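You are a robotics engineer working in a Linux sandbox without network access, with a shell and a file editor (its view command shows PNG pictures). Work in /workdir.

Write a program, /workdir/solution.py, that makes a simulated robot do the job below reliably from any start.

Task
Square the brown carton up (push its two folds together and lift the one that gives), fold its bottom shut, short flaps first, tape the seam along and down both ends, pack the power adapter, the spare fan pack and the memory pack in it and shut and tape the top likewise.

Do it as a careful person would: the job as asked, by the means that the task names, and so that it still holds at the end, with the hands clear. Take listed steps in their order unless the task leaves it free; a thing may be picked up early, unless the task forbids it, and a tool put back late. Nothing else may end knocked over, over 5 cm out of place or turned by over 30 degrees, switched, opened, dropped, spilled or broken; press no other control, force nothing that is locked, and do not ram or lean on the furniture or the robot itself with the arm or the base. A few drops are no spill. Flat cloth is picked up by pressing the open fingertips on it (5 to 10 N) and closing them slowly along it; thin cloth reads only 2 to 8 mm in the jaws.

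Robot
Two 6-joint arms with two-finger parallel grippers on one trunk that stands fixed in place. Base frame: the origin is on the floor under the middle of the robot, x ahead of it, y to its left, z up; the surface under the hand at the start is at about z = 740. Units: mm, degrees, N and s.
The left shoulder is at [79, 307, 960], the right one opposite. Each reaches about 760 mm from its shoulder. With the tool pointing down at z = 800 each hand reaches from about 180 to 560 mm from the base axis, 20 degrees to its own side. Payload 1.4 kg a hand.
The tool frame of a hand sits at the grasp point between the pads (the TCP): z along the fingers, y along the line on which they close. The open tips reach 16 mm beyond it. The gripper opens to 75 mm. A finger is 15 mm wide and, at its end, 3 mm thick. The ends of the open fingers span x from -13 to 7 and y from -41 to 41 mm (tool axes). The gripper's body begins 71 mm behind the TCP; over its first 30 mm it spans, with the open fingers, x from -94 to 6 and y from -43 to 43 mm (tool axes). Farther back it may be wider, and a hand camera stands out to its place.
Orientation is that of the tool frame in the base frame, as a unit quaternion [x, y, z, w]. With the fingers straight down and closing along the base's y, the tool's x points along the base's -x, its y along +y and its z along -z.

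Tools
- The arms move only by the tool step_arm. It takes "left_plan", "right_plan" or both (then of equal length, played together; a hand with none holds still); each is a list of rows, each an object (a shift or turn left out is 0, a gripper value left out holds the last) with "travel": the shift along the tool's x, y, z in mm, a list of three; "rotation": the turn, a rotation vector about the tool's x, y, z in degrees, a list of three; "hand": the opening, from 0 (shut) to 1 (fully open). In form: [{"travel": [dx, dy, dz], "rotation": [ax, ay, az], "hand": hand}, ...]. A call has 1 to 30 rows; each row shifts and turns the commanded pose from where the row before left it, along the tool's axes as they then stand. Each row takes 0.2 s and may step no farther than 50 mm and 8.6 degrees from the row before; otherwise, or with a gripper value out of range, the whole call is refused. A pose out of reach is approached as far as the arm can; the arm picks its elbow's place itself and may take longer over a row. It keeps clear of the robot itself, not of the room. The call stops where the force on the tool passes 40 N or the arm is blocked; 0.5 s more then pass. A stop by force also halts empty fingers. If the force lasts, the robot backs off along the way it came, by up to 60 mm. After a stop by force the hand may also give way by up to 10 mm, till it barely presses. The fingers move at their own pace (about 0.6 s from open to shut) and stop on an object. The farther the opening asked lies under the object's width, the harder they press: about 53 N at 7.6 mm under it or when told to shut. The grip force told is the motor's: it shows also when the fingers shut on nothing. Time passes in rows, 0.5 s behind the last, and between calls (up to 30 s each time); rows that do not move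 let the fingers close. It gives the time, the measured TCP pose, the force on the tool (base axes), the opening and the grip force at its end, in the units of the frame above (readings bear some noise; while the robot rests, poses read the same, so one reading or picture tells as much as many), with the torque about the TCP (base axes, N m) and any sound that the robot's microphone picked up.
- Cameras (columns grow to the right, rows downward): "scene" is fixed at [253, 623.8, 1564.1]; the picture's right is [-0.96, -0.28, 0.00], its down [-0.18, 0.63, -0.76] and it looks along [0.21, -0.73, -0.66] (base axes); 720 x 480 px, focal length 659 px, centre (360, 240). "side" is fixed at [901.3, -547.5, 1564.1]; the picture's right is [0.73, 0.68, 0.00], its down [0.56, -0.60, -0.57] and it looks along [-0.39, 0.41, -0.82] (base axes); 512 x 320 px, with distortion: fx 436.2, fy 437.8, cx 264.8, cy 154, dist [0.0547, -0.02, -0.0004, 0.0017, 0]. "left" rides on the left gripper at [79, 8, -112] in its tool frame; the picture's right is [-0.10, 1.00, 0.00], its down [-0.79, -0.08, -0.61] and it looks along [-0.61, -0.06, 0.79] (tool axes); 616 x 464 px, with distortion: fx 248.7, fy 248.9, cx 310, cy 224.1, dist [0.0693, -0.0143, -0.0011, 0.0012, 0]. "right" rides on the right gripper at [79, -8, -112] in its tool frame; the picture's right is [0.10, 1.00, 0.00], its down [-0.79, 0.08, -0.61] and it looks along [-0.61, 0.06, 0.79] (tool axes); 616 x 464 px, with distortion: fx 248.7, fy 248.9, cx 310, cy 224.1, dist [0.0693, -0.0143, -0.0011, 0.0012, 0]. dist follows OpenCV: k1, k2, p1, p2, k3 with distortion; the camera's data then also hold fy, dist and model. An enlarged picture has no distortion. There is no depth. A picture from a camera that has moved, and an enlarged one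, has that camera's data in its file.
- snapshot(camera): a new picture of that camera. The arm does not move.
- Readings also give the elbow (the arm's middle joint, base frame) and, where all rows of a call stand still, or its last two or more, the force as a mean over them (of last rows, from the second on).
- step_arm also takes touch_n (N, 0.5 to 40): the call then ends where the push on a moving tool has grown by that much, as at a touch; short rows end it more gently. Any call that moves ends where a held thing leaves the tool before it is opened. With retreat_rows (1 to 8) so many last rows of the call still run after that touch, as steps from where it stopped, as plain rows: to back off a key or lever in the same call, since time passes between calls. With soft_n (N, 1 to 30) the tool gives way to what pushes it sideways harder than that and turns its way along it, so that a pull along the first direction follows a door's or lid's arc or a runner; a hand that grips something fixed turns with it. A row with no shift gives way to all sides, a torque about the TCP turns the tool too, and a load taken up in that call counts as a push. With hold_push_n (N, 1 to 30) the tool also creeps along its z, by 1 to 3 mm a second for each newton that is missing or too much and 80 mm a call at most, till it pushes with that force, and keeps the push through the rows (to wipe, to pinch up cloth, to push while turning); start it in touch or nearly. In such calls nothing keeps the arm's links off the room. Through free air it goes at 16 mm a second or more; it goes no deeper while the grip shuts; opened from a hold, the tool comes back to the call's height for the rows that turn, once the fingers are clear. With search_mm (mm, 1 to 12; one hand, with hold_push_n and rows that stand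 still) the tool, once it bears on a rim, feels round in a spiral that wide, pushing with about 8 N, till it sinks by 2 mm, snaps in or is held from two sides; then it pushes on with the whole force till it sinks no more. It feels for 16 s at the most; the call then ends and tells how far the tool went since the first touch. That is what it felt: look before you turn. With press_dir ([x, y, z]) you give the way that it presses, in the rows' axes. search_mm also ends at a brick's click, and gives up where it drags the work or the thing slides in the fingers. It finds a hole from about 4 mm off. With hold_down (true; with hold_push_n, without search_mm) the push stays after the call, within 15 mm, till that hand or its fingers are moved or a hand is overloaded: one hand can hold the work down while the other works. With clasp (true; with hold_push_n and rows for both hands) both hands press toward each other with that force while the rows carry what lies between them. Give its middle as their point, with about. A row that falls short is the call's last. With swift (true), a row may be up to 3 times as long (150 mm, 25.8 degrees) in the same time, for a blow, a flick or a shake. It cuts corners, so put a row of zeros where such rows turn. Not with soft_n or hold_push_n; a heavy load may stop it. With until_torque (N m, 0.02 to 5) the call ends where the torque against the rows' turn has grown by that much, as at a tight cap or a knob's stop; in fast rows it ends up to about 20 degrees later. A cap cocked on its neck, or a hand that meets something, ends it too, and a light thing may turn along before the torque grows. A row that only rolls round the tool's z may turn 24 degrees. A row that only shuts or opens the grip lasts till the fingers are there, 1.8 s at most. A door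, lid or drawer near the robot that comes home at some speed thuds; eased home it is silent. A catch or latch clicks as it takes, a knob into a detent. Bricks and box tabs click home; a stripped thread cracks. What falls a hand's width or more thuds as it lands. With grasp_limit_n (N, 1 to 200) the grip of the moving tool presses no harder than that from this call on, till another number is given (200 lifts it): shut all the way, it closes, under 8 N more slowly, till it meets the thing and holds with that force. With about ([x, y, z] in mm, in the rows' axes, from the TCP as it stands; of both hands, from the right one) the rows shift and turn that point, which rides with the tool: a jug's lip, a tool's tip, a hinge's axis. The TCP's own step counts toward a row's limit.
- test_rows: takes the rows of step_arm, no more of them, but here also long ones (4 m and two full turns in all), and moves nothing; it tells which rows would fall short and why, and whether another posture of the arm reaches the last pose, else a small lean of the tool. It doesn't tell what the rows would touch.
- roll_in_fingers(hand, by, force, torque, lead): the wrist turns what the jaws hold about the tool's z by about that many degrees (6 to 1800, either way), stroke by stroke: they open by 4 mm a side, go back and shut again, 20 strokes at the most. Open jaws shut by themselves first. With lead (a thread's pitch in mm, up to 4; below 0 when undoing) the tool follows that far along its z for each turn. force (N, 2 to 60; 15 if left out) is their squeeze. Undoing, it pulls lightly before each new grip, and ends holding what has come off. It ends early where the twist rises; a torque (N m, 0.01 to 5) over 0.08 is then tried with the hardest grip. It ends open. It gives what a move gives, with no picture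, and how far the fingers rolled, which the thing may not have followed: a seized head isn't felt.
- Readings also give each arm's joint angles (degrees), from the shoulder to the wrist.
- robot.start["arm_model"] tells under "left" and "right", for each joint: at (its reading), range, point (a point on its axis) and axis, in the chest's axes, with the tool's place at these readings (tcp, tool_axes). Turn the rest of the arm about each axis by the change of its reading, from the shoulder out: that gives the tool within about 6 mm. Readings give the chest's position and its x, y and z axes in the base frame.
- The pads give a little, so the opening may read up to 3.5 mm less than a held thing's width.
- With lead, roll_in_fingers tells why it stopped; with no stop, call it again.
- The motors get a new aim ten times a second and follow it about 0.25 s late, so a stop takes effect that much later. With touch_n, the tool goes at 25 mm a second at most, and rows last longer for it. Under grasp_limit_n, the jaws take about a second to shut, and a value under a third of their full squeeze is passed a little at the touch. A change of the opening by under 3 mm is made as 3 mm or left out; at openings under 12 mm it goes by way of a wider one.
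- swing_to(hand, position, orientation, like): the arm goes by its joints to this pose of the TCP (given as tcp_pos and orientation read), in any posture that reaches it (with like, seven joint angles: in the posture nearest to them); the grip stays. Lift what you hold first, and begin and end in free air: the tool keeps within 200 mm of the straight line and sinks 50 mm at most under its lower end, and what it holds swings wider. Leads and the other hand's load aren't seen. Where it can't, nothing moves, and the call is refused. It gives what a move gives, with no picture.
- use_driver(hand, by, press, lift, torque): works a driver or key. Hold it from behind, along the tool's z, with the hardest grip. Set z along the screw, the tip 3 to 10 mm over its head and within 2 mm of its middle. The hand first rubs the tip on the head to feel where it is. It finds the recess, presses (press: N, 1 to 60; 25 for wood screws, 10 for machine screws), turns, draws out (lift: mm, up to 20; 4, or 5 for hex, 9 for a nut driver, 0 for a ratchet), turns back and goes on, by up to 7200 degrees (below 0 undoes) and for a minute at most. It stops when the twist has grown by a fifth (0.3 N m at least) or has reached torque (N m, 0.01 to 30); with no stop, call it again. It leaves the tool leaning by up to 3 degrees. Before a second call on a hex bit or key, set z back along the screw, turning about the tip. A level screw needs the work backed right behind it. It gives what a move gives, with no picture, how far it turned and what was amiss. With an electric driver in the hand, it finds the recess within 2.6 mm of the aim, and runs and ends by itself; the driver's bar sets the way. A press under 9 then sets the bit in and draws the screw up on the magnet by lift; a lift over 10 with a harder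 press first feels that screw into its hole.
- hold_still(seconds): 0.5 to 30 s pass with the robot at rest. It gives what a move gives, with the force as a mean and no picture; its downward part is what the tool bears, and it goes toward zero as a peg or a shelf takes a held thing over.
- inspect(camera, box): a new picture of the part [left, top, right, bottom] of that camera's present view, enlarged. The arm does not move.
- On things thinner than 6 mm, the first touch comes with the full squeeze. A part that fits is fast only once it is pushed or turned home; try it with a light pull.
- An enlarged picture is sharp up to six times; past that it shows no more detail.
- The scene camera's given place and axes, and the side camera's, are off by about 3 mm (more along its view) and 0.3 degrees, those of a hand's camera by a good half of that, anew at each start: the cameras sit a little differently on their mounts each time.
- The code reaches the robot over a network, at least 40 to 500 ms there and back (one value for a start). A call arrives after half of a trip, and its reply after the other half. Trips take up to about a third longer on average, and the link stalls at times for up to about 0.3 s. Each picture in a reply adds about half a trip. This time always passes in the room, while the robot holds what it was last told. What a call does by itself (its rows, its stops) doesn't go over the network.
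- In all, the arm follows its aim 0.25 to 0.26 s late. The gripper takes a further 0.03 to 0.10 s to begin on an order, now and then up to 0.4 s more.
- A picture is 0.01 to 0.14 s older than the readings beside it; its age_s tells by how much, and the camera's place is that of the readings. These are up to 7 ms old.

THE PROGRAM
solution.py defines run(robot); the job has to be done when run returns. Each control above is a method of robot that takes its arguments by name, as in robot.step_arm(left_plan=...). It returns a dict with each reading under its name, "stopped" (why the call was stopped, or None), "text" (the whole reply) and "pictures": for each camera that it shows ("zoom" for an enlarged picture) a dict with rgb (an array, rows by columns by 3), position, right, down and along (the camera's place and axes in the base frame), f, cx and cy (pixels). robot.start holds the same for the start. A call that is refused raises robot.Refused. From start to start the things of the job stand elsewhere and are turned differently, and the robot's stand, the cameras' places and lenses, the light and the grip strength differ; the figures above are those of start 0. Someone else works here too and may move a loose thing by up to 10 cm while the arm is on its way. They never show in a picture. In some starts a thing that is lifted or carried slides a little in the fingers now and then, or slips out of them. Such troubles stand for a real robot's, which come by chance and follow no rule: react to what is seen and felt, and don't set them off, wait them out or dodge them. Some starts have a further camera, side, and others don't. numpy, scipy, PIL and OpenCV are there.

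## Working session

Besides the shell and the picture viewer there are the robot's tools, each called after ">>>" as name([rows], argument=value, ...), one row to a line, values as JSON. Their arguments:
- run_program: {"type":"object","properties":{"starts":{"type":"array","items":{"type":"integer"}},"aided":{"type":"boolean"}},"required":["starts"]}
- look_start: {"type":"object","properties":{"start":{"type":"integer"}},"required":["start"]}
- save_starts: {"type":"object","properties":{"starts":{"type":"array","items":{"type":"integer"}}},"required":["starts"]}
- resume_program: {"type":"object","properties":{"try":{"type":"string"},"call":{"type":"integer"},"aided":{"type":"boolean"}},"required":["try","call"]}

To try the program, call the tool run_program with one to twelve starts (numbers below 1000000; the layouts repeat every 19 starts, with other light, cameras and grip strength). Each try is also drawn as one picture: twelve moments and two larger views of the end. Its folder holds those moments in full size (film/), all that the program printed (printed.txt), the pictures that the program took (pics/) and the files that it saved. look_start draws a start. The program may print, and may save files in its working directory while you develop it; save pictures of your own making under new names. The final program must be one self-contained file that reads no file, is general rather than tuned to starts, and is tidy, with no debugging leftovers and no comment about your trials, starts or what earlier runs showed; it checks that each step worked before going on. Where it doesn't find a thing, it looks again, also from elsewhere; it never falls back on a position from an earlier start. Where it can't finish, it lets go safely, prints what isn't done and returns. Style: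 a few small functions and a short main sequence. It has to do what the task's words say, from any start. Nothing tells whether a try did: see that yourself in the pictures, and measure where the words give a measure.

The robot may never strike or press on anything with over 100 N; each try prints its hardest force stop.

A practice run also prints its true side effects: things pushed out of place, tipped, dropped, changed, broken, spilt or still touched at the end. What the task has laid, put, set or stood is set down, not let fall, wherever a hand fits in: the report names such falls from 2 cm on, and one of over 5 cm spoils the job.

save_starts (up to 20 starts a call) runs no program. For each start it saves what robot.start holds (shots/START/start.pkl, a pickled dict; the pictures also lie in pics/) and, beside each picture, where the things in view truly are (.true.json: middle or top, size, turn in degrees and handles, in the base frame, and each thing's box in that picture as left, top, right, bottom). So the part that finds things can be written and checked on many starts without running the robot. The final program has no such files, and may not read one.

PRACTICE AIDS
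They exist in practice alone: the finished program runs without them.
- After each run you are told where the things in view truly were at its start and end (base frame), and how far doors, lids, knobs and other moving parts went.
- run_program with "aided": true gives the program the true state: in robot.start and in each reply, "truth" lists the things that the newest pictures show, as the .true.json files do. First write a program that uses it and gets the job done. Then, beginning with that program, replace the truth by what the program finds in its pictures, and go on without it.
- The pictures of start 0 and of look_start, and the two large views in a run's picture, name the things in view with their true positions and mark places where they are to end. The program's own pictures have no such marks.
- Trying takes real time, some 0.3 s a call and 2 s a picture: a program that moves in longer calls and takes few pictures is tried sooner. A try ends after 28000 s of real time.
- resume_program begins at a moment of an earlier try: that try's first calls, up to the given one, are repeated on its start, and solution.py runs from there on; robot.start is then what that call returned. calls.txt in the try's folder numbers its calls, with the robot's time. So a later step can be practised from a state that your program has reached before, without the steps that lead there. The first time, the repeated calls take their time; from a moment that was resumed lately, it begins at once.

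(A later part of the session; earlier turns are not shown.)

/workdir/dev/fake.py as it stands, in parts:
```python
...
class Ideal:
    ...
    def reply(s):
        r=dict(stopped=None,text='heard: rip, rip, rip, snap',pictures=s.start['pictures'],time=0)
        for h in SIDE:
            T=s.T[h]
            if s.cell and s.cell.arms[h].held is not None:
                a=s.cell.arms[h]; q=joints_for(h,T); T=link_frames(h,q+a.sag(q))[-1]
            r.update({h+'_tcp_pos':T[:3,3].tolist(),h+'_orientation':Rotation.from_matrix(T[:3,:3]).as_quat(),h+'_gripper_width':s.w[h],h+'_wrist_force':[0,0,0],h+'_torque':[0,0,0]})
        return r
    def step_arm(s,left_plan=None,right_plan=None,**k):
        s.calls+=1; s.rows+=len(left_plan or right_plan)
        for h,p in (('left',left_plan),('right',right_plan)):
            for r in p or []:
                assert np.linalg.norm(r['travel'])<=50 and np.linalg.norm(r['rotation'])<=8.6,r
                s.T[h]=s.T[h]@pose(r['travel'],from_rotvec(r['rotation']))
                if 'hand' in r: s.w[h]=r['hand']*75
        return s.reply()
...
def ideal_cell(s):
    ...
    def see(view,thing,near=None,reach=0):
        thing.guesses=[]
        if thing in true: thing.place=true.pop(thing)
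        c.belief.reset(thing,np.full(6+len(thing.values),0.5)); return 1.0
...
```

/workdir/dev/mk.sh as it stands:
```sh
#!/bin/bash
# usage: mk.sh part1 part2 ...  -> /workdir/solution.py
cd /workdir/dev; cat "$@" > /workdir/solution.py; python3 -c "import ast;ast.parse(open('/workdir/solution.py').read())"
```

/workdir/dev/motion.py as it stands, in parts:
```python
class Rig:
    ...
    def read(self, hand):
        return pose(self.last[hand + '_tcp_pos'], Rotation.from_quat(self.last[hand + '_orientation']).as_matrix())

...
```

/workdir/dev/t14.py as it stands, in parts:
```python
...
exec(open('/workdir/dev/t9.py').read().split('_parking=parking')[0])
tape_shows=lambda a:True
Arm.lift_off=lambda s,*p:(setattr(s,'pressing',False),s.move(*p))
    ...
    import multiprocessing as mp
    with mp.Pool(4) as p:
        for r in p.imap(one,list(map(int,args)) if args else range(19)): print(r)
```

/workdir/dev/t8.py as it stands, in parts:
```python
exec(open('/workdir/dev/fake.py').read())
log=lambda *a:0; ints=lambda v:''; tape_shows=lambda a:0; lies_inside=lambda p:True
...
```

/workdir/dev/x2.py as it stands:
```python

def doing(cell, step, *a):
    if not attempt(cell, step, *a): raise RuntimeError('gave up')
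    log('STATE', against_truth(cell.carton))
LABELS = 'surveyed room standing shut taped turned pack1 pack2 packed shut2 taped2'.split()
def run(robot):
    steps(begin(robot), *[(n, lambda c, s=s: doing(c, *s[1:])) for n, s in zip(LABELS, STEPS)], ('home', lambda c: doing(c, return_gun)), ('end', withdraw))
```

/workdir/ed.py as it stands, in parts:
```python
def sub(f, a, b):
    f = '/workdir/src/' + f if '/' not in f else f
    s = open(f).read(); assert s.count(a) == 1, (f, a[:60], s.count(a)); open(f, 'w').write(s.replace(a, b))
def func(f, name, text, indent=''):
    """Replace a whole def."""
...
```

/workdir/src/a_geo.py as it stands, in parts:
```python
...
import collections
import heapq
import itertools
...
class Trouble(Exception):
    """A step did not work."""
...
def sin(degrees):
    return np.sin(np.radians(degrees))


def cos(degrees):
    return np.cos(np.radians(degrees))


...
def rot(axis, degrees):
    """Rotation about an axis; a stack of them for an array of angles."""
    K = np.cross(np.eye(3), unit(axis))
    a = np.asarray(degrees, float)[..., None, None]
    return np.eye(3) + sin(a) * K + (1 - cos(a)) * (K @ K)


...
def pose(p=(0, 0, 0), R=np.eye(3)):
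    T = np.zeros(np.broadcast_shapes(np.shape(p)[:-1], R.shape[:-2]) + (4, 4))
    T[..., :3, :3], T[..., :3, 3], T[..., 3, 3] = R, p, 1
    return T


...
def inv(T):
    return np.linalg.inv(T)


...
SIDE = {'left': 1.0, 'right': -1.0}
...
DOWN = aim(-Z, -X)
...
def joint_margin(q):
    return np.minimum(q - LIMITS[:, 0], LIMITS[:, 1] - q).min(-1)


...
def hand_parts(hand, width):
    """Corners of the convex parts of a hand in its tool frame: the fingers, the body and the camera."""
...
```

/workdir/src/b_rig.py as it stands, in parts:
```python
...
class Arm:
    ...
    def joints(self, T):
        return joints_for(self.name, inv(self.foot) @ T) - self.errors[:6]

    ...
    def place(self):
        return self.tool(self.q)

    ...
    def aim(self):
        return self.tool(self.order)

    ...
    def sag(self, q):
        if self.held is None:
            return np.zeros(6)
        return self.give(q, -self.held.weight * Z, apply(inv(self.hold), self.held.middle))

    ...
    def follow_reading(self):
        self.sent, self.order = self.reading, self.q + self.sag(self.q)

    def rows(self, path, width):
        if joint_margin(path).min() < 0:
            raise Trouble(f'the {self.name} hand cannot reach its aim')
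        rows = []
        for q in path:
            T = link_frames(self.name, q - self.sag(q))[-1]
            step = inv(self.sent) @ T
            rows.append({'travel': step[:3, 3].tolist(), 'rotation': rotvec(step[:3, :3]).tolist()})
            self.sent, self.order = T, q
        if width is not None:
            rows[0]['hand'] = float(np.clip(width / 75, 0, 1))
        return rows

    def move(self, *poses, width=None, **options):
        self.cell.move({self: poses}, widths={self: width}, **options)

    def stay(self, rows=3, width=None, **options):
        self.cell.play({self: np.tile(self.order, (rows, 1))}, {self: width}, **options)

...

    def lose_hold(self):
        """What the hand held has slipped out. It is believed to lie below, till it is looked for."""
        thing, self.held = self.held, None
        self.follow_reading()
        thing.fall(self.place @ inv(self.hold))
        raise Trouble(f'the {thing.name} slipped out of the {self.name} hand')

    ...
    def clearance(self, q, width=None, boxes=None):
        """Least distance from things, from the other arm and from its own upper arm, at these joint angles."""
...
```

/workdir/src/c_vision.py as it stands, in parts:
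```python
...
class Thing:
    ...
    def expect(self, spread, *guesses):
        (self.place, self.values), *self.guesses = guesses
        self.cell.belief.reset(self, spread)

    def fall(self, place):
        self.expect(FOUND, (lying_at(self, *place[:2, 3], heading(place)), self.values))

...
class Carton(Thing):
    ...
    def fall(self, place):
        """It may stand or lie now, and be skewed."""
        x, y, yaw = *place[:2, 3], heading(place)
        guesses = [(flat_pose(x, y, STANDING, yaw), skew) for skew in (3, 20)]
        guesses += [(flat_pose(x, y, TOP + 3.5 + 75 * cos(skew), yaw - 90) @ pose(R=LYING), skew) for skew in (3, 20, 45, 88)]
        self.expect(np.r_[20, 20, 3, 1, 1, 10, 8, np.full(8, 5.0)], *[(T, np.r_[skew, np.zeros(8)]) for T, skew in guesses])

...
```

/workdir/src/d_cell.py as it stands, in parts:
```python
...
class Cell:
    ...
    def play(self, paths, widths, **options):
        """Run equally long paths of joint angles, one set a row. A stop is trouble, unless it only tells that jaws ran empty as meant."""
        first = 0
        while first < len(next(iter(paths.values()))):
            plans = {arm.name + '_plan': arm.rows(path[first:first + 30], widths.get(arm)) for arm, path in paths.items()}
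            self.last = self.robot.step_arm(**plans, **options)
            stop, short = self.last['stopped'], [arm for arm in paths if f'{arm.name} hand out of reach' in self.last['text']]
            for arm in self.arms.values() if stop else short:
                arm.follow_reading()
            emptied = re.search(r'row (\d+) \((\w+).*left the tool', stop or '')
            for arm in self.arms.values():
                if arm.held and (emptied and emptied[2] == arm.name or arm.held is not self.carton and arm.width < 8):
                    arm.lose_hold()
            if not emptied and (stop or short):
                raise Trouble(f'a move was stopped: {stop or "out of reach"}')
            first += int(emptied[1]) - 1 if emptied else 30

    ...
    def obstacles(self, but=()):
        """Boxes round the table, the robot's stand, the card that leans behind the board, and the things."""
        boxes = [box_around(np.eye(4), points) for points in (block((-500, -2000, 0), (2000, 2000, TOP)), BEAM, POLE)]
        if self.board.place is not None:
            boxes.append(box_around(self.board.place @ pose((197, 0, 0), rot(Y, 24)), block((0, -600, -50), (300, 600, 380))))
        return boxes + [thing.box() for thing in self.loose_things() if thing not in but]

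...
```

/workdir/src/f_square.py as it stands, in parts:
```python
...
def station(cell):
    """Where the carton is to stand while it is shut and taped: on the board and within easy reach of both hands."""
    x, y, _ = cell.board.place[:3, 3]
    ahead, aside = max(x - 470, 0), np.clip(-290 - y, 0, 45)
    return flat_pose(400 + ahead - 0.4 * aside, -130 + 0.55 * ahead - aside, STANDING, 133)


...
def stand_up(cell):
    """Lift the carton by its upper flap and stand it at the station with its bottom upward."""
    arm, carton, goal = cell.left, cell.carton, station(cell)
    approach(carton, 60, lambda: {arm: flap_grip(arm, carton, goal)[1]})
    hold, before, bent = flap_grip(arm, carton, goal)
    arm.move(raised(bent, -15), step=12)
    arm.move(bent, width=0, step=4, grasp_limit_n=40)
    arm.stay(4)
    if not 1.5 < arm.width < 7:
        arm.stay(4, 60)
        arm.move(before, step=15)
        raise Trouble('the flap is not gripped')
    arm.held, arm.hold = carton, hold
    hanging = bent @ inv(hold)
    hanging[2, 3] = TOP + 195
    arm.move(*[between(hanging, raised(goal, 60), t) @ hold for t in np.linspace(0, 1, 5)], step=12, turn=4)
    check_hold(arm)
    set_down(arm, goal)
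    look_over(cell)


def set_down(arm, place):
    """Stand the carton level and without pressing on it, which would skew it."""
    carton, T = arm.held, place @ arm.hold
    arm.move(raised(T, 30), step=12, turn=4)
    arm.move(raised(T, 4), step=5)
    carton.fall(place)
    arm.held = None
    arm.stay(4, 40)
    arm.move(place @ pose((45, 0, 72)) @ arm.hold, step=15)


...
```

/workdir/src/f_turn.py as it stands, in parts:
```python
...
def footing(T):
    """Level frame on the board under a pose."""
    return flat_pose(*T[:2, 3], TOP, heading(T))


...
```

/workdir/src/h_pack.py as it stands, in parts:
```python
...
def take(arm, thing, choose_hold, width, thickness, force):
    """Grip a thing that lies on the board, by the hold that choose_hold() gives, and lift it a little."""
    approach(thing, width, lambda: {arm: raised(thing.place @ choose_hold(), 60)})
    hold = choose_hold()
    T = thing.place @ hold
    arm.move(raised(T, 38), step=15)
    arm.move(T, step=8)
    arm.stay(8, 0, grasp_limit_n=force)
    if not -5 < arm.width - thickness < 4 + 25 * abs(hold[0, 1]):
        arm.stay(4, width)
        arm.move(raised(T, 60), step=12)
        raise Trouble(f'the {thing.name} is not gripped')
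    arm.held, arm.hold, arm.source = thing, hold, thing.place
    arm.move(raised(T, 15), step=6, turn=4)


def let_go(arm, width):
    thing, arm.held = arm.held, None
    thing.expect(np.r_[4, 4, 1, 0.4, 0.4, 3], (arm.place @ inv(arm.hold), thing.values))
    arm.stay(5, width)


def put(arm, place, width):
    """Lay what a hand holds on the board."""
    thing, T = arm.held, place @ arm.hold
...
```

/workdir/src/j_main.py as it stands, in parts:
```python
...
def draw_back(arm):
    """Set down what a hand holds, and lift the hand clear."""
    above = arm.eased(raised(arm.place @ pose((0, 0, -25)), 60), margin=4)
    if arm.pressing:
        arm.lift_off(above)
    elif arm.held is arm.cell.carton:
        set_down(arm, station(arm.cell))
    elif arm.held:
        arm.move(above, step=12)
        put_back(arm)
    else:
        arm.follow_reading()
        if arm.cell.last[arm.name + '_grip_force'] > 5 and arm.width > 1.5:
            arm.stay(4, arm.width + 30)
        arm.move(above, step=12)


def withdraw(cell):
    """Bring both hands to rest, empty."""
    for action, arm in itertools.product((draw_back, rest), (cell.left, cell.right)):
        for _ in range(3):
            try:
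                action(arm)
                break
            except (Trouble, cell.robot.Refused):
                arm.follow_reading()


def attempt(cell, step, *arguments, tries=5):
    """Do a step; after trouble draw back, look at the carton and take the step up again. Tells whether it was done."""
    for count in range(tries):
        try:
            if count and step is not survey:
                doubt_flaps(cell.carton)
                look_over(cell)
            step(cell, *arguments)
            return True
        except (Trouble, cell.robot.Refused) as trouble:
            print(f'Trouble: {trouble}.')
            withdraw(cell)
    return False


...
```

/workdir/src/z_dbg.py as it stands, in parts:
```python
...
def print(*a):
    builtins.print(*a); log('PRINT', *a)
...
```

```bash
cd /workdir && cat > /tmp/e.py <<'EOF'
exec(open('/workdir/ed.py').read())
func('b_rig.py','lose_hold','''
    def carry(self, thing, hold=None):
        """Take up a load, or none. What the robot was told stays as it is, so that the next move eases the weight on or off."""
        told = self.order - self.sag(self.order)
        self.held, self.hold = thing, hold
        self.order = told + self.sag(told)

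    def lose_hold(self):
        """What the hand held has slipped out. It is believed to lie below, till it is looked for."""
        thing = self.held
        thing.fall(self.place @ inv(self.hold))
        self.carry(None)
        raise Trouble(f'the {thing.name} slipped out of the {self.name} hand')
''','    ')
sub('b_rig.py','''        if joint_margin(path).min() < 0:
            raise Trouble(f'the {self.name} hand cannot reach its aim')
        rows = []''','''        rows = []''')
func('d_cell.py','play','''
    def send(self, paths, widths, options):
        told = [(arm, arm.sent, arm.order) for arm in paths]
        try:
            self.last = self.robot.step_arm(**{arm.name + '_plan': arm.rows(path, widths.get(arm)) for arm, path in paths.items()}, **options)
        except self.robot.Refused as refusal:
            for arm, arm.sent, arm.order in told:
                pass
            raise Trouble(f'a move was refused: {refusal}')

    def play(self, paths, widths, **options):
        """Run equally long paths of joint angles, one set a row. A stop is trouble, unless it only tells that jaws ran empty as meant."""
        if joint_margin(np.array(list(paths.values()))).min() < 0:
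            raise Trouble('a hand cannot reach its aim')
        first = 0
        while first < len(next(iter(paths.values()))):
            self.send({arm: path[first:first + 30] for arm, path in paths.items()}, widths, options)
            stop, short = self.last['stopped'], [arm for arm in paths if f'{arm.name} hand out of reach' in self.last['text']]
            for arm in self.arms.values() if stop else short:
                arm.follow_reading()
            emptied = re.search(r'row (\\d+) \\((\\w+).*left the tool', stop or '')
            for arm in self.arms.values():
                if arm.held and (emptied and emptied[2] == arm.name or arm.held is not self.carton and arm.width < 8):
                    arm.lose_hold()
            if not emptied and (stop or short):
                raise Trouble(f'a move was stopped: {stop or "out of reach"}')
            first += int(emptied[1]) - 1 if emptied else 30
''','    ')
sub('d_cell.py','''        told = [(arm, arm.sent, arm.order) for arm in paths]''','''        told = {arm: (arm.sent, arm.order) for arm in paths}''')
sub('d_cell.py','''            for arm, arm.sent, arm.order in told:
                pass
''','''            for arm in paths:
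                arm.sent, arm.order = told[arm]
''')
sub('f_square.py','''    arm.held, arm.hold = carton, hold
''','''    arm.carry(carton, hold)
''')
sub('f_square.py','''    arm.held = None
    arm.stay(4, 40)
    arm.move(place @ pose((45, 0, 72)) @ arm.hold, step=15)''','''    arm.carry(None)
    arm.stay(4, 40)
    arm.move(pose(place[:3, :3] @ (45, 0, 72)) @ T, step=15)''')
sub('h_pack.py','''    arm.held, arm.hold, arm.source = thing, hold, thing.place
''','''    arm.source = thing.place
    arm.carry(thing, hold)
''')
func('h_pack.py','let_go','''
def let_go(arm, width):
    T = arm.aim
    arm.held.expect(np.r_[4, 4, 1, 0.4, 0.4, 3], (arm.place @ inv(arm.hold), arm.held.values))
    arm.carry(None)
    arm.move(T, step=15, turn=5)
    arm.stay(5, width)
''')
sub('j_main.py','''        arm.follow_reading()
        if arm.cell''','''        if arm.cell''')
func('j_main.py','withdraw','''
def withdraw(cell):
    """Bring both hands to rest, empty."""
    for action, arm in itertools.product((draw_back, rest), (cell.left, cell.right)):
        for _ in range(3):
            with contextlib.suppress(Trouble):
                action(arm)
                break
''')
sub('j_main.py','except (Trouble, cell.robot.Refused) as trouble','except Trouble as trouble')
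sub('a_geo.py','import heapq','import contextlib\nimport heapq')
EOF
python3 /tmp/e.py; ./mk.sh x2.py; sed -i 's/mp.Pool(4)/mp.Pool(2)/' dev/t14.py; time OMP_NUM_THREADS=1 python3 dev/t14.py
```

```text
0 OK 3284 stand_upL[18,-57,99] lay_tapeR[2,-170,99] roll_overR[11,-3,-22]
1 a hand cannot reach its aim [('tape', 119), ('move', 103), ('move', 65), ('play', 42)] stand_upL[17,-74,99] lay_tapeR[1,-69,99]
2 a hand cannot reach its aim [('set_up', 134), ('stand_up', 106), ('set_down', 113), ('move', 103)] push_foldL[32,0,0] stand_upL[12,-36,99]
3 a hand cannot reach its aim [('set_up', 134), ('stand_up', 106), ('set_down', 113), ('move', 103)] push_foldL[45,0,0] stand_upL[15,-36,99]
4 a hand cannot reach its aim [('tape', 119), ('move', 103), ('move', 65), ('play', 42)] push_foldL[46,0,0] stand_upL[17,-74,99] lay_tapeR[1,-69,99]
5 a hand cannot reach its aim [('tape', 119), ('move', 103), ('move', 65), ('play', 42)] push_foldL[46,0,0] stand_upL[11,-73,99] lay_tapeR[1,-78,99]
6 OK 3330 stand_upL[30,-51,99] lay_tapeR[3,-178,99] roll_overR[11,-10,-10]
7 a hand cannot reach its aim [('set_up', 134), ('stand_up', 106), ('set_down', 113), ('move', 103)] stand_upL[13,-61,99]
8 OK 3496 stand_upL[30,-51,99] lay_tapeR[3,-178,99] roll_overR[11,-10,-10]
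9 a hand cannot reach its aim [('set_up', 134), ('stand_up', 106), ('set_down', 118), ('move', 103)] stand_upL[4,-56,99]
10 a hand cannot reach its aim [('tape', 119), ('move', 103), ('move', 65), ('play', 42)] stand_upL[29,-58,99] lay_tapeR[1,-158,99]
11 a hand cannot reach its aim [('tape', 119), ('move', 103), ('move', 65), ('play', 42)] stand_upL[14,-76,99] lay_tapeR[1,-69,99]
12 a hand cannot reach its aim [('tape', 119), ('move', 103), ('move', 65), ('play', 42)] stand_upL[25,-61,99] lay_tapeR[1,-140,99]
13 a hand cannot reach its aim [('tape', 119), ('move', 103), ('move', 65), ('play', 42)] stand_upL[13,-73,99] lay_tapeR[1,-78,99]
14 a hand cannot reach its aim [('tape', 119), ('move', 103), ('move', 65), ('play', 42)] stand_upL[18,-64,99] crease_leR[11,50,-20] lay_tapeR[0,-95,99] roll_overR[12,-14,-27]
15 a hand cannot reach its aim [('tape', 119), ('move', 103), ('move', 65), ('play', 42)] push_foldL[47,0,0] stand_upL[21,-60,99] lay_tapeR[1,-132,99]
16 a hand cannot reach its aim [('set_up', 134), ('stand_up', 106), ('set_down', 113), ('move', 103)] stand_upL[22,-36,99]
17 a hand cannot reach its aim [('tape', 119), ('move', 103), ('move', 65), ('play', 42)] stand_upL[24,-57,99] lay_tapeR[7,-137,99]
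18 a hand cannot reach its aim [('tape', 119), ('move', 103), ('move', 65), ('play', 42)] stand_upL[17,-74,99] lay_tapeR[1,-69,99]
real	1m18.856s
user	2m31.459s
sys	0m0.970s
```

```bash
cd /workdir && sed -i 's/^tape_shows=lambda a:True/tape_shows=lambda a:True; check_hold=lambda a:0/' dev/t14.py; time OMP_NUM_THREADS=1 python3 dev/t14.py
```

```text
0 OK 3129 stand_upL[30,-36,99] roll_overR[11,-3,-22]
1 OK 3016 stand_upL[17,-36,99] lay_tapeR[21,0,99]
2 OK 3037 push_foldL[32,0,0] stand_upL[12,-36,99] lay_tapeR[21,-4,99] roll_overR[11,-3,-17]
3 OK 3074 push_foldL[45,0,0] stand_upL[15,-36,99] roll_overR[11,-3,-22]
4 OK 3060 push_foldL[46,0,0] stand_upL[17,-36,99] lay_tapeR[21,0,99]
5 OK 3062 push_foldL[46,0,0] stand_upL[18,-36,99] roll_overR[11,-3,-22]
6 OK 3206 stand_upL[37,-36,99] lay_tapeR[18,-16,99] roll_overR[11,-10,-10]
7 OK 2958 stand_upL[13,-61,99] lay_tapeR[21,0,99]
8 OK 3365 stand_upL[37,-36,99] lay_tapeR[18,-16,99] roll_overR[11,-10,-10]
9 a hand cannot reach its aim [('turn_over', 66), ('roll_over', 57), ('clasp', 21), ('move', 65)] stand_upL[29,-36,99] fold_shorR[12,64,-23] crease_leR[12,73,-24] fold_longR[13,51,-19] roll_overR[11,17,-46]
10 OK 3110 stand_upL[29,-36,99] lay_tapeR[21,0,99]
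11 OK 3082 stand_upL[14,-56,99] lay_tapeR[21,0,99]
12 OK 3011 stand_upL[25,-36,99] lay_tapeR[21,0,99]
13 OK 2947 stand_upL[18,-36,99] roll_overR[11,-3,-22]
14 OK 3049 stand_upL[24,-36,99] crease_leR[11,50,-20] roll_overR[12,-14,-27]
15 OK 2998 push_foldL[47,0,0] stand_upL[21,-36,99] lay_tapeR[21,0,99]
16 a hand cannot reach its aim [('turn_over', 66), ('roll_over', 57), ('clasp', 21), ('move', 65)] stand_upL[22,-36,99] fold_shorR[11,66,-22] crease_leR[11,73,-22] fold_longR[13,51,-19] roll_overR[12,17,-46]
17 OK 3016 stand_upL[24,-36,99] lay_tapeR[21,0,99]
18 OK 3008 stand_upL[17,-36,99] lay_tapeR[21,0,99]
real	1m38.132s
user	3m10.565s
sys	0m1.058s
```

```bash
cd /workdir && cat > dev/t15.py <<'EOF'
import sys; sys.argv=['x']
exec(open('/workdir/dev/fake.py').read())
cells=[]
for s in (0,2,6,9,14,16,17,3):
    c=ideal_cell(s); c.see(None,c.board); c.see(None,c.gun); cells.append(c)
    for a in c.arms.values(): c.robot.T[a.name]=pose((290, 400 * SIDE[a.name], 990), rot(Z, 20 * SIDE[a.name]) @ DOWN)
    c.last=c.robot.reply()
def pts(edge): return [(55,95),(55,105),(0,95),(0,70),(20,185),(edge+30,172)]+[((0, edge, -4) - rot(X, a) @ (0, -136.5, 71.5))[1:] for a in (104,130,155,180)]
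for name in SIDE:
  sd=SIDE[name]
  for edge in (60,80,100):
    par=np.array(list(itertools.product((30,38,45),range(-80,41,10),range(-180,180,15))))
    R=np.array([rot(X,b)@aim((-sd*sin(a),0,-cos(a)),Y)@rot(Z,r) for a,b,r in par])
    ok=(np.abs(R[:,0,0])>0.17)&(np.abs(R[:,0,1])>0.1)
    hp=np.vstack(hand_parts(name,0)); out=np.einsum('nj,kj->nk',R[:,0,:],hp-(0,0,16))*sd
    far=hp[:,2]<10; slack=(out[:,far]-0.08*(16-hp[far,2])).min(1); ok&=slack>0
    par,R=par[ok],R[ok]; M=[];G=[]
    for c in cells:
        a=c.arms[name]; F=footing(station(c)); m=[];g=[]
        for y,h in pts(edge):
          for gap in (114,160):
            T=F@pose((sd*gap,y,h),R)@pose((0,0,-16)); q=a.joints(T); m.append(joint_margin(q)); g.append(a.clearance(q,0,c.obstacles(but=[c.gun])))
        M.append(np.min(m,0)); G.append(np.min(g,0))
    M,G=np.array(M),np.array(G); sc=np.minimum(np.minimum(M,G*0.7+3),15).min(0)+0.05*np.minimum(M,25).mean(0)
    for k in np.argsort(-sc)[:3]: print(name,edge,par[k],M[:,k].astype(int),G[:,k].astype(int))
    best=np.minimum(M,G*0.7+3).max(1); print('   each',best.astype(int),[par[k].tolist() for k in np.minimum(M,G*0.7+3).argmax(1)])
EOF
time python3 dev/t15.py
```

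```text
left 60 [ 45  10 165] [29 26 31 32 29 32 26 29] [31 27 20 37 32 37 27 31]
left 60 [ 45  30 165] [28 25 30 33 29 33 25 28] [30 25 23 38 31 38 25 30]
left 60 [ 45  20 165] [28 26 30 33 29 33 26 28] [30 27 22 39 31 39 27 30]
   each [25 22 26 32 26 32 22 25] [[45, 10, 15], [45, 20, 165], [38, 40, -165], [45, 20, 15], [45, 10, 15], [45, 20, 15], [45, 20, 165], [45, 10, 15]]
left 80 [ 45  10 165] [29 26 31 32 29 32 26 29] [31 27 20 37 32 37 27 31]
left 80 [ 45  30 165] [28 25 29 33 29 33 25 28] [30 25 23 38 31 38 25 30]
left 80 [ 45  20 165] [28 26 30 33 29 33 26 28] [30 27 22 39 31 39 27 30]
   each [25 22 26 31 26 31 22 25] [[45, 10, 15], [38, 30, -165], [38, 40, -165], [45, 10, 15], [45, 10, 15], [45, 10, 15], [38, 30, -165], [45, 10, 15]]
left 100 [ 45  10 165] [28 26 32 32 29 32 26 29] [31 27 20 37 31 37 27 31]
left 100 [ 45  30 165] [28 25 29 33 29 33 25 28] [30 25 23 38 31 38 25 30]
left 100 [ 45  20 165] [28 26 31 33 29 33 26 28] [30 26 22 39 31 39 26 30]
   each [24 22 26 31 25 31 22 24] [[38, 40, -165], [38, 30, -165], [38, 40, -165], [45, 10, 15], [45, 0, 15], [45, 10, 15], [38, 30, -165], [45, 10, 165]]
right 60 [ 38 -70 165] [ -9 -10 -18 -25  -8 -24 -10  -9] [ -2 -41  -2  -2  -2  -2  -2  -2]
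right 60 [ 38 -70  15] [-17 -19 -28 -32 -17 -31 -19 -17] [  4 -17   4   3   4   3   4   4]
right 60 [ 38 -80 165] [-23 -22 -29 -24 -23 -24 -22 -23] [-20 -53 -20 -20 -20 -20 -20 -20]
   each [ -3  -4  -8 -24  -2 -24  -1  -2] [[38, -60, 165], [38, -40, 165], [38, -40, 165], [38, -80, 165], [38, -60, 165], [38, -80, 165], [38, -50, 165], [38, -60, 165]]
right 80 [ 38 -70 165] [-11 -12 -19 -20 -11 -19 -12 -11] [ -2 -28  -2  -2  -2  -2  -2  -2]
right 80 [ 38 -60 165] [ -4  -5 -13 -27  -4 -26  -5  -4] [ 10 -17  10  10  10  10  10  10]
right 80 [ 38 -70 150] [-13 -14 -21 -28 -13 -27 -14 -13] [-10 -42 -10 -10 -10 -10 -10 -10]
   each [ -3  -3  -9 -20  -3 -19  -3  -3] [[38, -50, 165], [38, -50, 165], [38, -40, 165], [38, -70, 165], [38, -50, 165], [38, -70, 165], [38, -50, 165], [38, -50, 165]]
right 100 [ 38 -60 165] [ -6  -7 -14 -20  -6 -19  -7  -6] [10 -4 10 10 10 10 10 10]
right 100 [ 38 -70 165] [-13 -13 -20 -15 -13 -14 -13 -13] [ -2 -15  -2  -2  -2  -2  -2  -2]
right 100 [ 38 -70 150] [-15 -15 -22 -23 -15 -22 -15 -15] [-10 -29 -10 -10 -10 -10 -10 -10]
   each [ -4  -4 -10 -15  -4 -14  -4  -4] [[38, -50, 165], [38, -40, 165], [38, -40, 165], [38, -70, 165], [38, -50, 165], [38, -70, 165], [38, -40, 165], [38, -50, 165]]
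real	0m16.078s
user	0m14.200s
sys	0m1.894s
```

```bash
cd /workdir && cat > dev/t15.py <<'EOF'
import sys; sys.argv=['x']
exec(open('/workdir/dev/fake.py').read())
cells=[]
for s in (0,2,6,9,14):
    c=ideal_cell(s); c.see(None,c.board); c.see(None,c.gun); cells.append(c)
    for a in c.arms.values(): c.robot.T[a.name]=pose((290, 400 * SIDE[a.name], 990), rot(Z, 20 * SIDE[a.name]) @ DOWN)
    c.last=c.robot.reply()
def pts(edge): return [(150,55,105),(114,55,95),(150,0,105),(114,0,70),(114,20,185),(114,edge+30,172)]+[(114,*((0, edge, -4) - rot(X, a) @ (0, -136.5, 71.5))[1:]) for a in (104,130,155,180)]+[(140,edge-136,80),(150,edge-136,127)]
hp=np.vstack(hand_parts('right',0)); far=hp[:,2]<10
for lean,roll in ((38,165),(38,180),(38,195),(38,200),(34,160),(34,150),(30,150),(30,135)):
  R0=aim((sin(lean),0,-cos(lean)),Y)@rot(Z,roll); out=-(hp-(0,0,16))@R0[0]
  print('lean',lean,roll,'edge tilt',R0[0,:2].round(2)*100,'slack',(out[far]-0.08*(16-hp[far,2])).min().round(1))
  if lean==38 and roll>165: continue
  for edge in (60,95):
    b=np.arange(-90,21,5); R=rot(X,b)@R0
    for c in cells[1:4:2]:
        a=c.right; F=footing(station(c)); o=[]
        for gap,y,h in pts(edge):
            T=F@pose((-gap,y,h),R)@pose((0,0,-16)); q=a.joints(T); m=joint_margin(q); g=a.clearance(q,0,c.obstacles(but=[c.gun])); k=np.minimum(m,g*.7+3).argmax()
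            o.append(f'{b[k]}:{m[k]:.0f}/{g[k]:.0f}')
        print('  ',edge,*o)
EOF
time python3 dev/t15.py
```

```text
lean 38 165 edge tilt [ 20. -76.] slack 3.9
   60 -50:13/59 -55:24/43 -60:18/42 -40:28/36 -60:15/82 -50:8/82 -50:12/82 -60:20/82 -50:29/58 -40:19/18 -40:19/7 -45:13/15
   60 -65:14/43 -55:26/43 -65:17/43 -45:21/29 -60:22/78 -65:14/81 -60:17/81 -55:23/78 -60:19/61 -60:10/10 -75:6/1 -75:5/48
   95 -50:13/59 -55:24/43 -60:18/42 -40:28/36 -60:15/82 -45:5/82 -45:9/81 -55:15/82 -55:27/66 -40:24/33 -45:23/26 -60:21/23
   95 -65:14/43 -55:26/43 -65:17/43 -45:21/29 -60:22/78 -55:9/81 -55:12/81 -60:22/80 -55:25/66 -50:16/21 -65:12/18 -75:10/48
lean 38 180 edge tilt [  0. -79.] slack 4.9
lean 38 195 edge tilt [-20. -76.] slack -11.8
lean 38 200 edge tilt [-27. -74.] slack -17.0
lean 34 160 edge tilt [ 28. -78.] slack 0.2
   60 -55:22/60 -50:32/56 -55:28/47 -40:31/43 -55:24/82 -55:15/81 -50:19/81 -55:28/82 -50:29/57 -35:18/21 -35:21/10 -40:18/19
   60 -55:25/60 -50:31/56 -55:27/60 -50:22/31 -55:26/80 -60:23/82 -55:27/82 -55:27/80 -50:17/76 -50:10/28 -65:10/17 -65:10/64
   95 -55:22/60 -50:32/56 -55:28/47 -40:31/43 -55:24/82 -50:11/81 -45:15/81 -60:24/81 -45:32/82 -45:26/34 -35:24/33 -50:27/33
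   95 -55:25/60 -50:31/56 -55:27/60 -50:22/31 -55:26/80 -65:19/82 -60:22/82 -50:27/81 -60:23/65 -50:15/28 -55:19/35 -65:19/64
lean 34 150 edge tilt [ 41. -72.] slack -4.6
   60 -55:21/56 -50:31/56 -55:28/36 -40:35/47 -60:24/82 -55:15/82 -50:18/81 -55:28/82 -45:33/49 -20:12/14 -25:7/1 -35:9/8
   60 -55:23/56 -50:31/56 -60:23/46 -45:31/41 -55:27/79 -60:23/81 -55:25/81 -50:28/79 -50:27/74 -55:16/18 -65:10/12 -75:12/42
   95 -55:21/56 -50:31/56 -55:28/36 -40:35/47 -60:24/82 -50:10/81 -45:14/81 -60:23/82 -50:31/68 -30:27/32 -30:18/21 -45:21/25
   95 -55:23/56 -50:31/56 -60:23/46 -45:31/41 -55:27/79 -65:18/82 -60:21/82 -55:27/81 -50:30/78 -50:25/28 -60:19/21 -65:18/59
lean 30 150 edge tilt [ 43. -75.] slack -13.7
   60 -55:30/58 -45:37/69 -50:32/47 -40:36/54 -50:29/82 -60:23/81 -55:26/80 -50:33/82 -45:32/56 -20:19/20 -20:9/9 -35:19/15
   60 -50:32/68 -45:34/69 -50:31/68 -50:26/33 -50:29/80 -50:29/82 -50:32/82 -50:30/81 -45:21/76 -45:16/41 -60:16/23 -60:15/67
   95 -55:30/58 -45:37/69 -50:32/47 -40:36/54 -50:29/82 -50:16/81 -50:20/80 -50:30/81 -45:36/79 -35:28/36 -30:26/28 -40:26/35
   95 -50:32/68 -45:34/69 -50:31/68 -50:26/33 -50:29/80 -55:27/82 -55:29/82 -50:32/82 -50:26/80 -45:20/41 -50:24/43 -60:23/70
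lean 30 135 edge tilt [ 61. -61.] slack -27.5
   60 -55:29/54 -45:37/63 -45:30/35 -35:37/46 -55:28/82 -60:22/81 -55:25/81 -50:33/82 -40:35/42 -15:8/-2 -20:3/-13 -30:8/-2
   60 -50:29/63 -45:36/63 -55:28/54 -40:34/47 -50:29/78 -55:28/82 -50:31/82 -50:32/80 -50:33/76 -50:15/26 -60:12/20 -70:19/51
   95 -55:29/54 -45:37/63 -45:30/35 -35:37/46 -55:28/82 -50:16/81 -50:20/81 -55:29/81 -45:36/64 -20:21/21 -20:12/10 -35:18/20
   95 -50:29/63 -45:36/63 -55:28/54 -40:34/47 -50:29/78 -55:26/82 -55:29/82 -50:32/81 -45:34/77 -45:25/35 -55:22/29 -65:21/59
real	0m1.455s
user	0m1.376s
sys	0m0.178s
```

```bash
cd /workdir && wc -l src/*.py && cat src/f_turn.py && cat mk.sh log.sh
```

```text
  207 src/a_geo.py
  208 src/b_rig.py
  354 src/c_vision.py
  132 src/d_cell.py
  141 src/e_look.py
  138 src/f_square.py
   67 src/f_turn.py
  110 src/g_flaps.py
  174 src/h_pack.py
  130 src/i_tape.py
   58 src/j_main.py
  145 src/z_dbg.py
 1864 total


# ---------------------------------------------------------------- sliding and turning the carton between two finger tips

FINGER_AXES = {'left': aim((-1, 0, -1), Y) @ rot(Z, 20), 'right': rot(X, -58) @ aim((sin(38), 0, -cos(38)), -Y) @ rot(Z, 20)}


def footing(T):
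    """Level frame on the board under a pose."""
    return flat_pose(*T[:2, 3], TOP, heading(T))


def clasping(cell, frame, gap, y, height, force=0):
    """The aims of both hands at the carton's ends. They touch with a corner of their tips, on which it can swing."""
    return {arm: touch(arm, frame, FINGER_AXES[name], (SIDE[name] * gap, y, height), (-SIDE[name] * force, 0, force / 16))
            for name, arm in cell.arms.items()}


def clasp(cell, *stages, step=6):
    aims = [clasping(cell, *stage) for stage in stages]
    cell.move({arm: [stage[arm] for stage in aims] for arm in cell.arms.values()}, step=step)


def recentre(cell):
    """Slide the carton back to the station if it has strayed."""
    carton, goal = cell.carton, footing(station(cell))
    stray = inv(goal) @ footing(carton.place)
    if np.linalg.norm(stray[:2, 3]) < 55 and abs(heading(stray)) < 8:
        return
    height = 95 if carton.place[2, 3] > UPRIGHT + 30 else 70
    approach(carton, 0, lambda: clasping(cell, footing(carton.place), 160, 0, height + 35))
    frame = footing(carton.place)
    carton.expect(np.r_[10, 10, 0.7, 0.6, 0.6, 5, np.full(9, 3.0)], (goal @ inv(frame) @ carton.place, carton.values))
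    clasp(cell, (frame, 135, 0, height), (frame, 114, 0, height), *[(between(frame, goal, t), 114, 0, height, 6) for t in np.linspace(0, 1, 4)])
    clasp(cell, (goal, 114, 0, height), (goal, 150, 0, height + 10), (goal, 165, 0, height + 60), step=8)
    rest(cell.right)
    look_over(cell)
    rest(cell.left)


def roll_over(cell):
    """Clasp the carton near its front wall, lift it so that it swings round, and roll it over an edge onto its taped end."""
    carton, goal = cell.carton, footing(station(cell))

    def pivot():
        return apply(inv(footing(carton.place)) @ carton.place, (0, 55, -26))[1:]
    approach(carton, 0, lambda: clasping(cell, footing(carton.place), 160, *pivot() + (0, 10)))
    frame, start, values = footing(carton.place), pivot(), carton.values
    lift = [(y, height) for y, height in ((55, 110), (50, 125), (40, 140), (30, 155), (20, 170), (20, 185)) if height > start[1] + 10]
    down = [((0, 60, -4) - rot(X, a) @ (0, -136.5, 71.5))[1:] for a in (104, 118, 130, 142, 155, 168, 180)]
    carton.expect(np.r_[10, 12, 0.7, 0.6, 0.6, 5, 2, np.full(8, 4.0)],
                  (goal @ pose((0, -20, UPRIGHT - TOP)), np.r_[-values[0], values[[5, 6, 8, 7, 1, 2, 4, 3]]]),
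                  (goal @ pose((0, -20, 78.5), rot(X, 90)), values), (goal @ pose((0, 0, STANDING - TOP)), values))
    clasp(cell, (frame, 114, *start), (frame, 114, *start, 8))
    clasp(cell, *[(frame, 114, *point, 8) for point in lift], (goal, 114, 90, 172, 8))
    clasp(cell, *[(goal, 114, *point, 8) for point in down])
    clasp(cell, *[(goal, gap, *down[-1] + (0, up)) for gap, up in ((114, 4), (150, 12), (165, 60))], step=8)
    rest(cell.right)


def turn_over(cell):
    for _ in range(4):
        look_over(cell)
        if min(cell.carton.values[7:]) > 60:
            return
        roll_over(cell)
    raise Trouble('the carton does not turn over')
#!/bin/bash
# mk.sh [extra.py]: final program, or with the debug part and an extra file
cd /workdir/src; cat [a-x]_*.py > /workdir/solution.py
if [ -n "$1" ]; then cat z_dbg.py /workdir/dev/$1 >> /workdir/solution.py; fi
python3 -c "import ast;ast.parse(open('/workdir/solution.py').read())"
#!/bin/bash
# log.sh [start]: log of the newest try (of that start)
cd /workdir; cat $(ls -d runs/*start${1:-*} | tail -1)/log.txt
```

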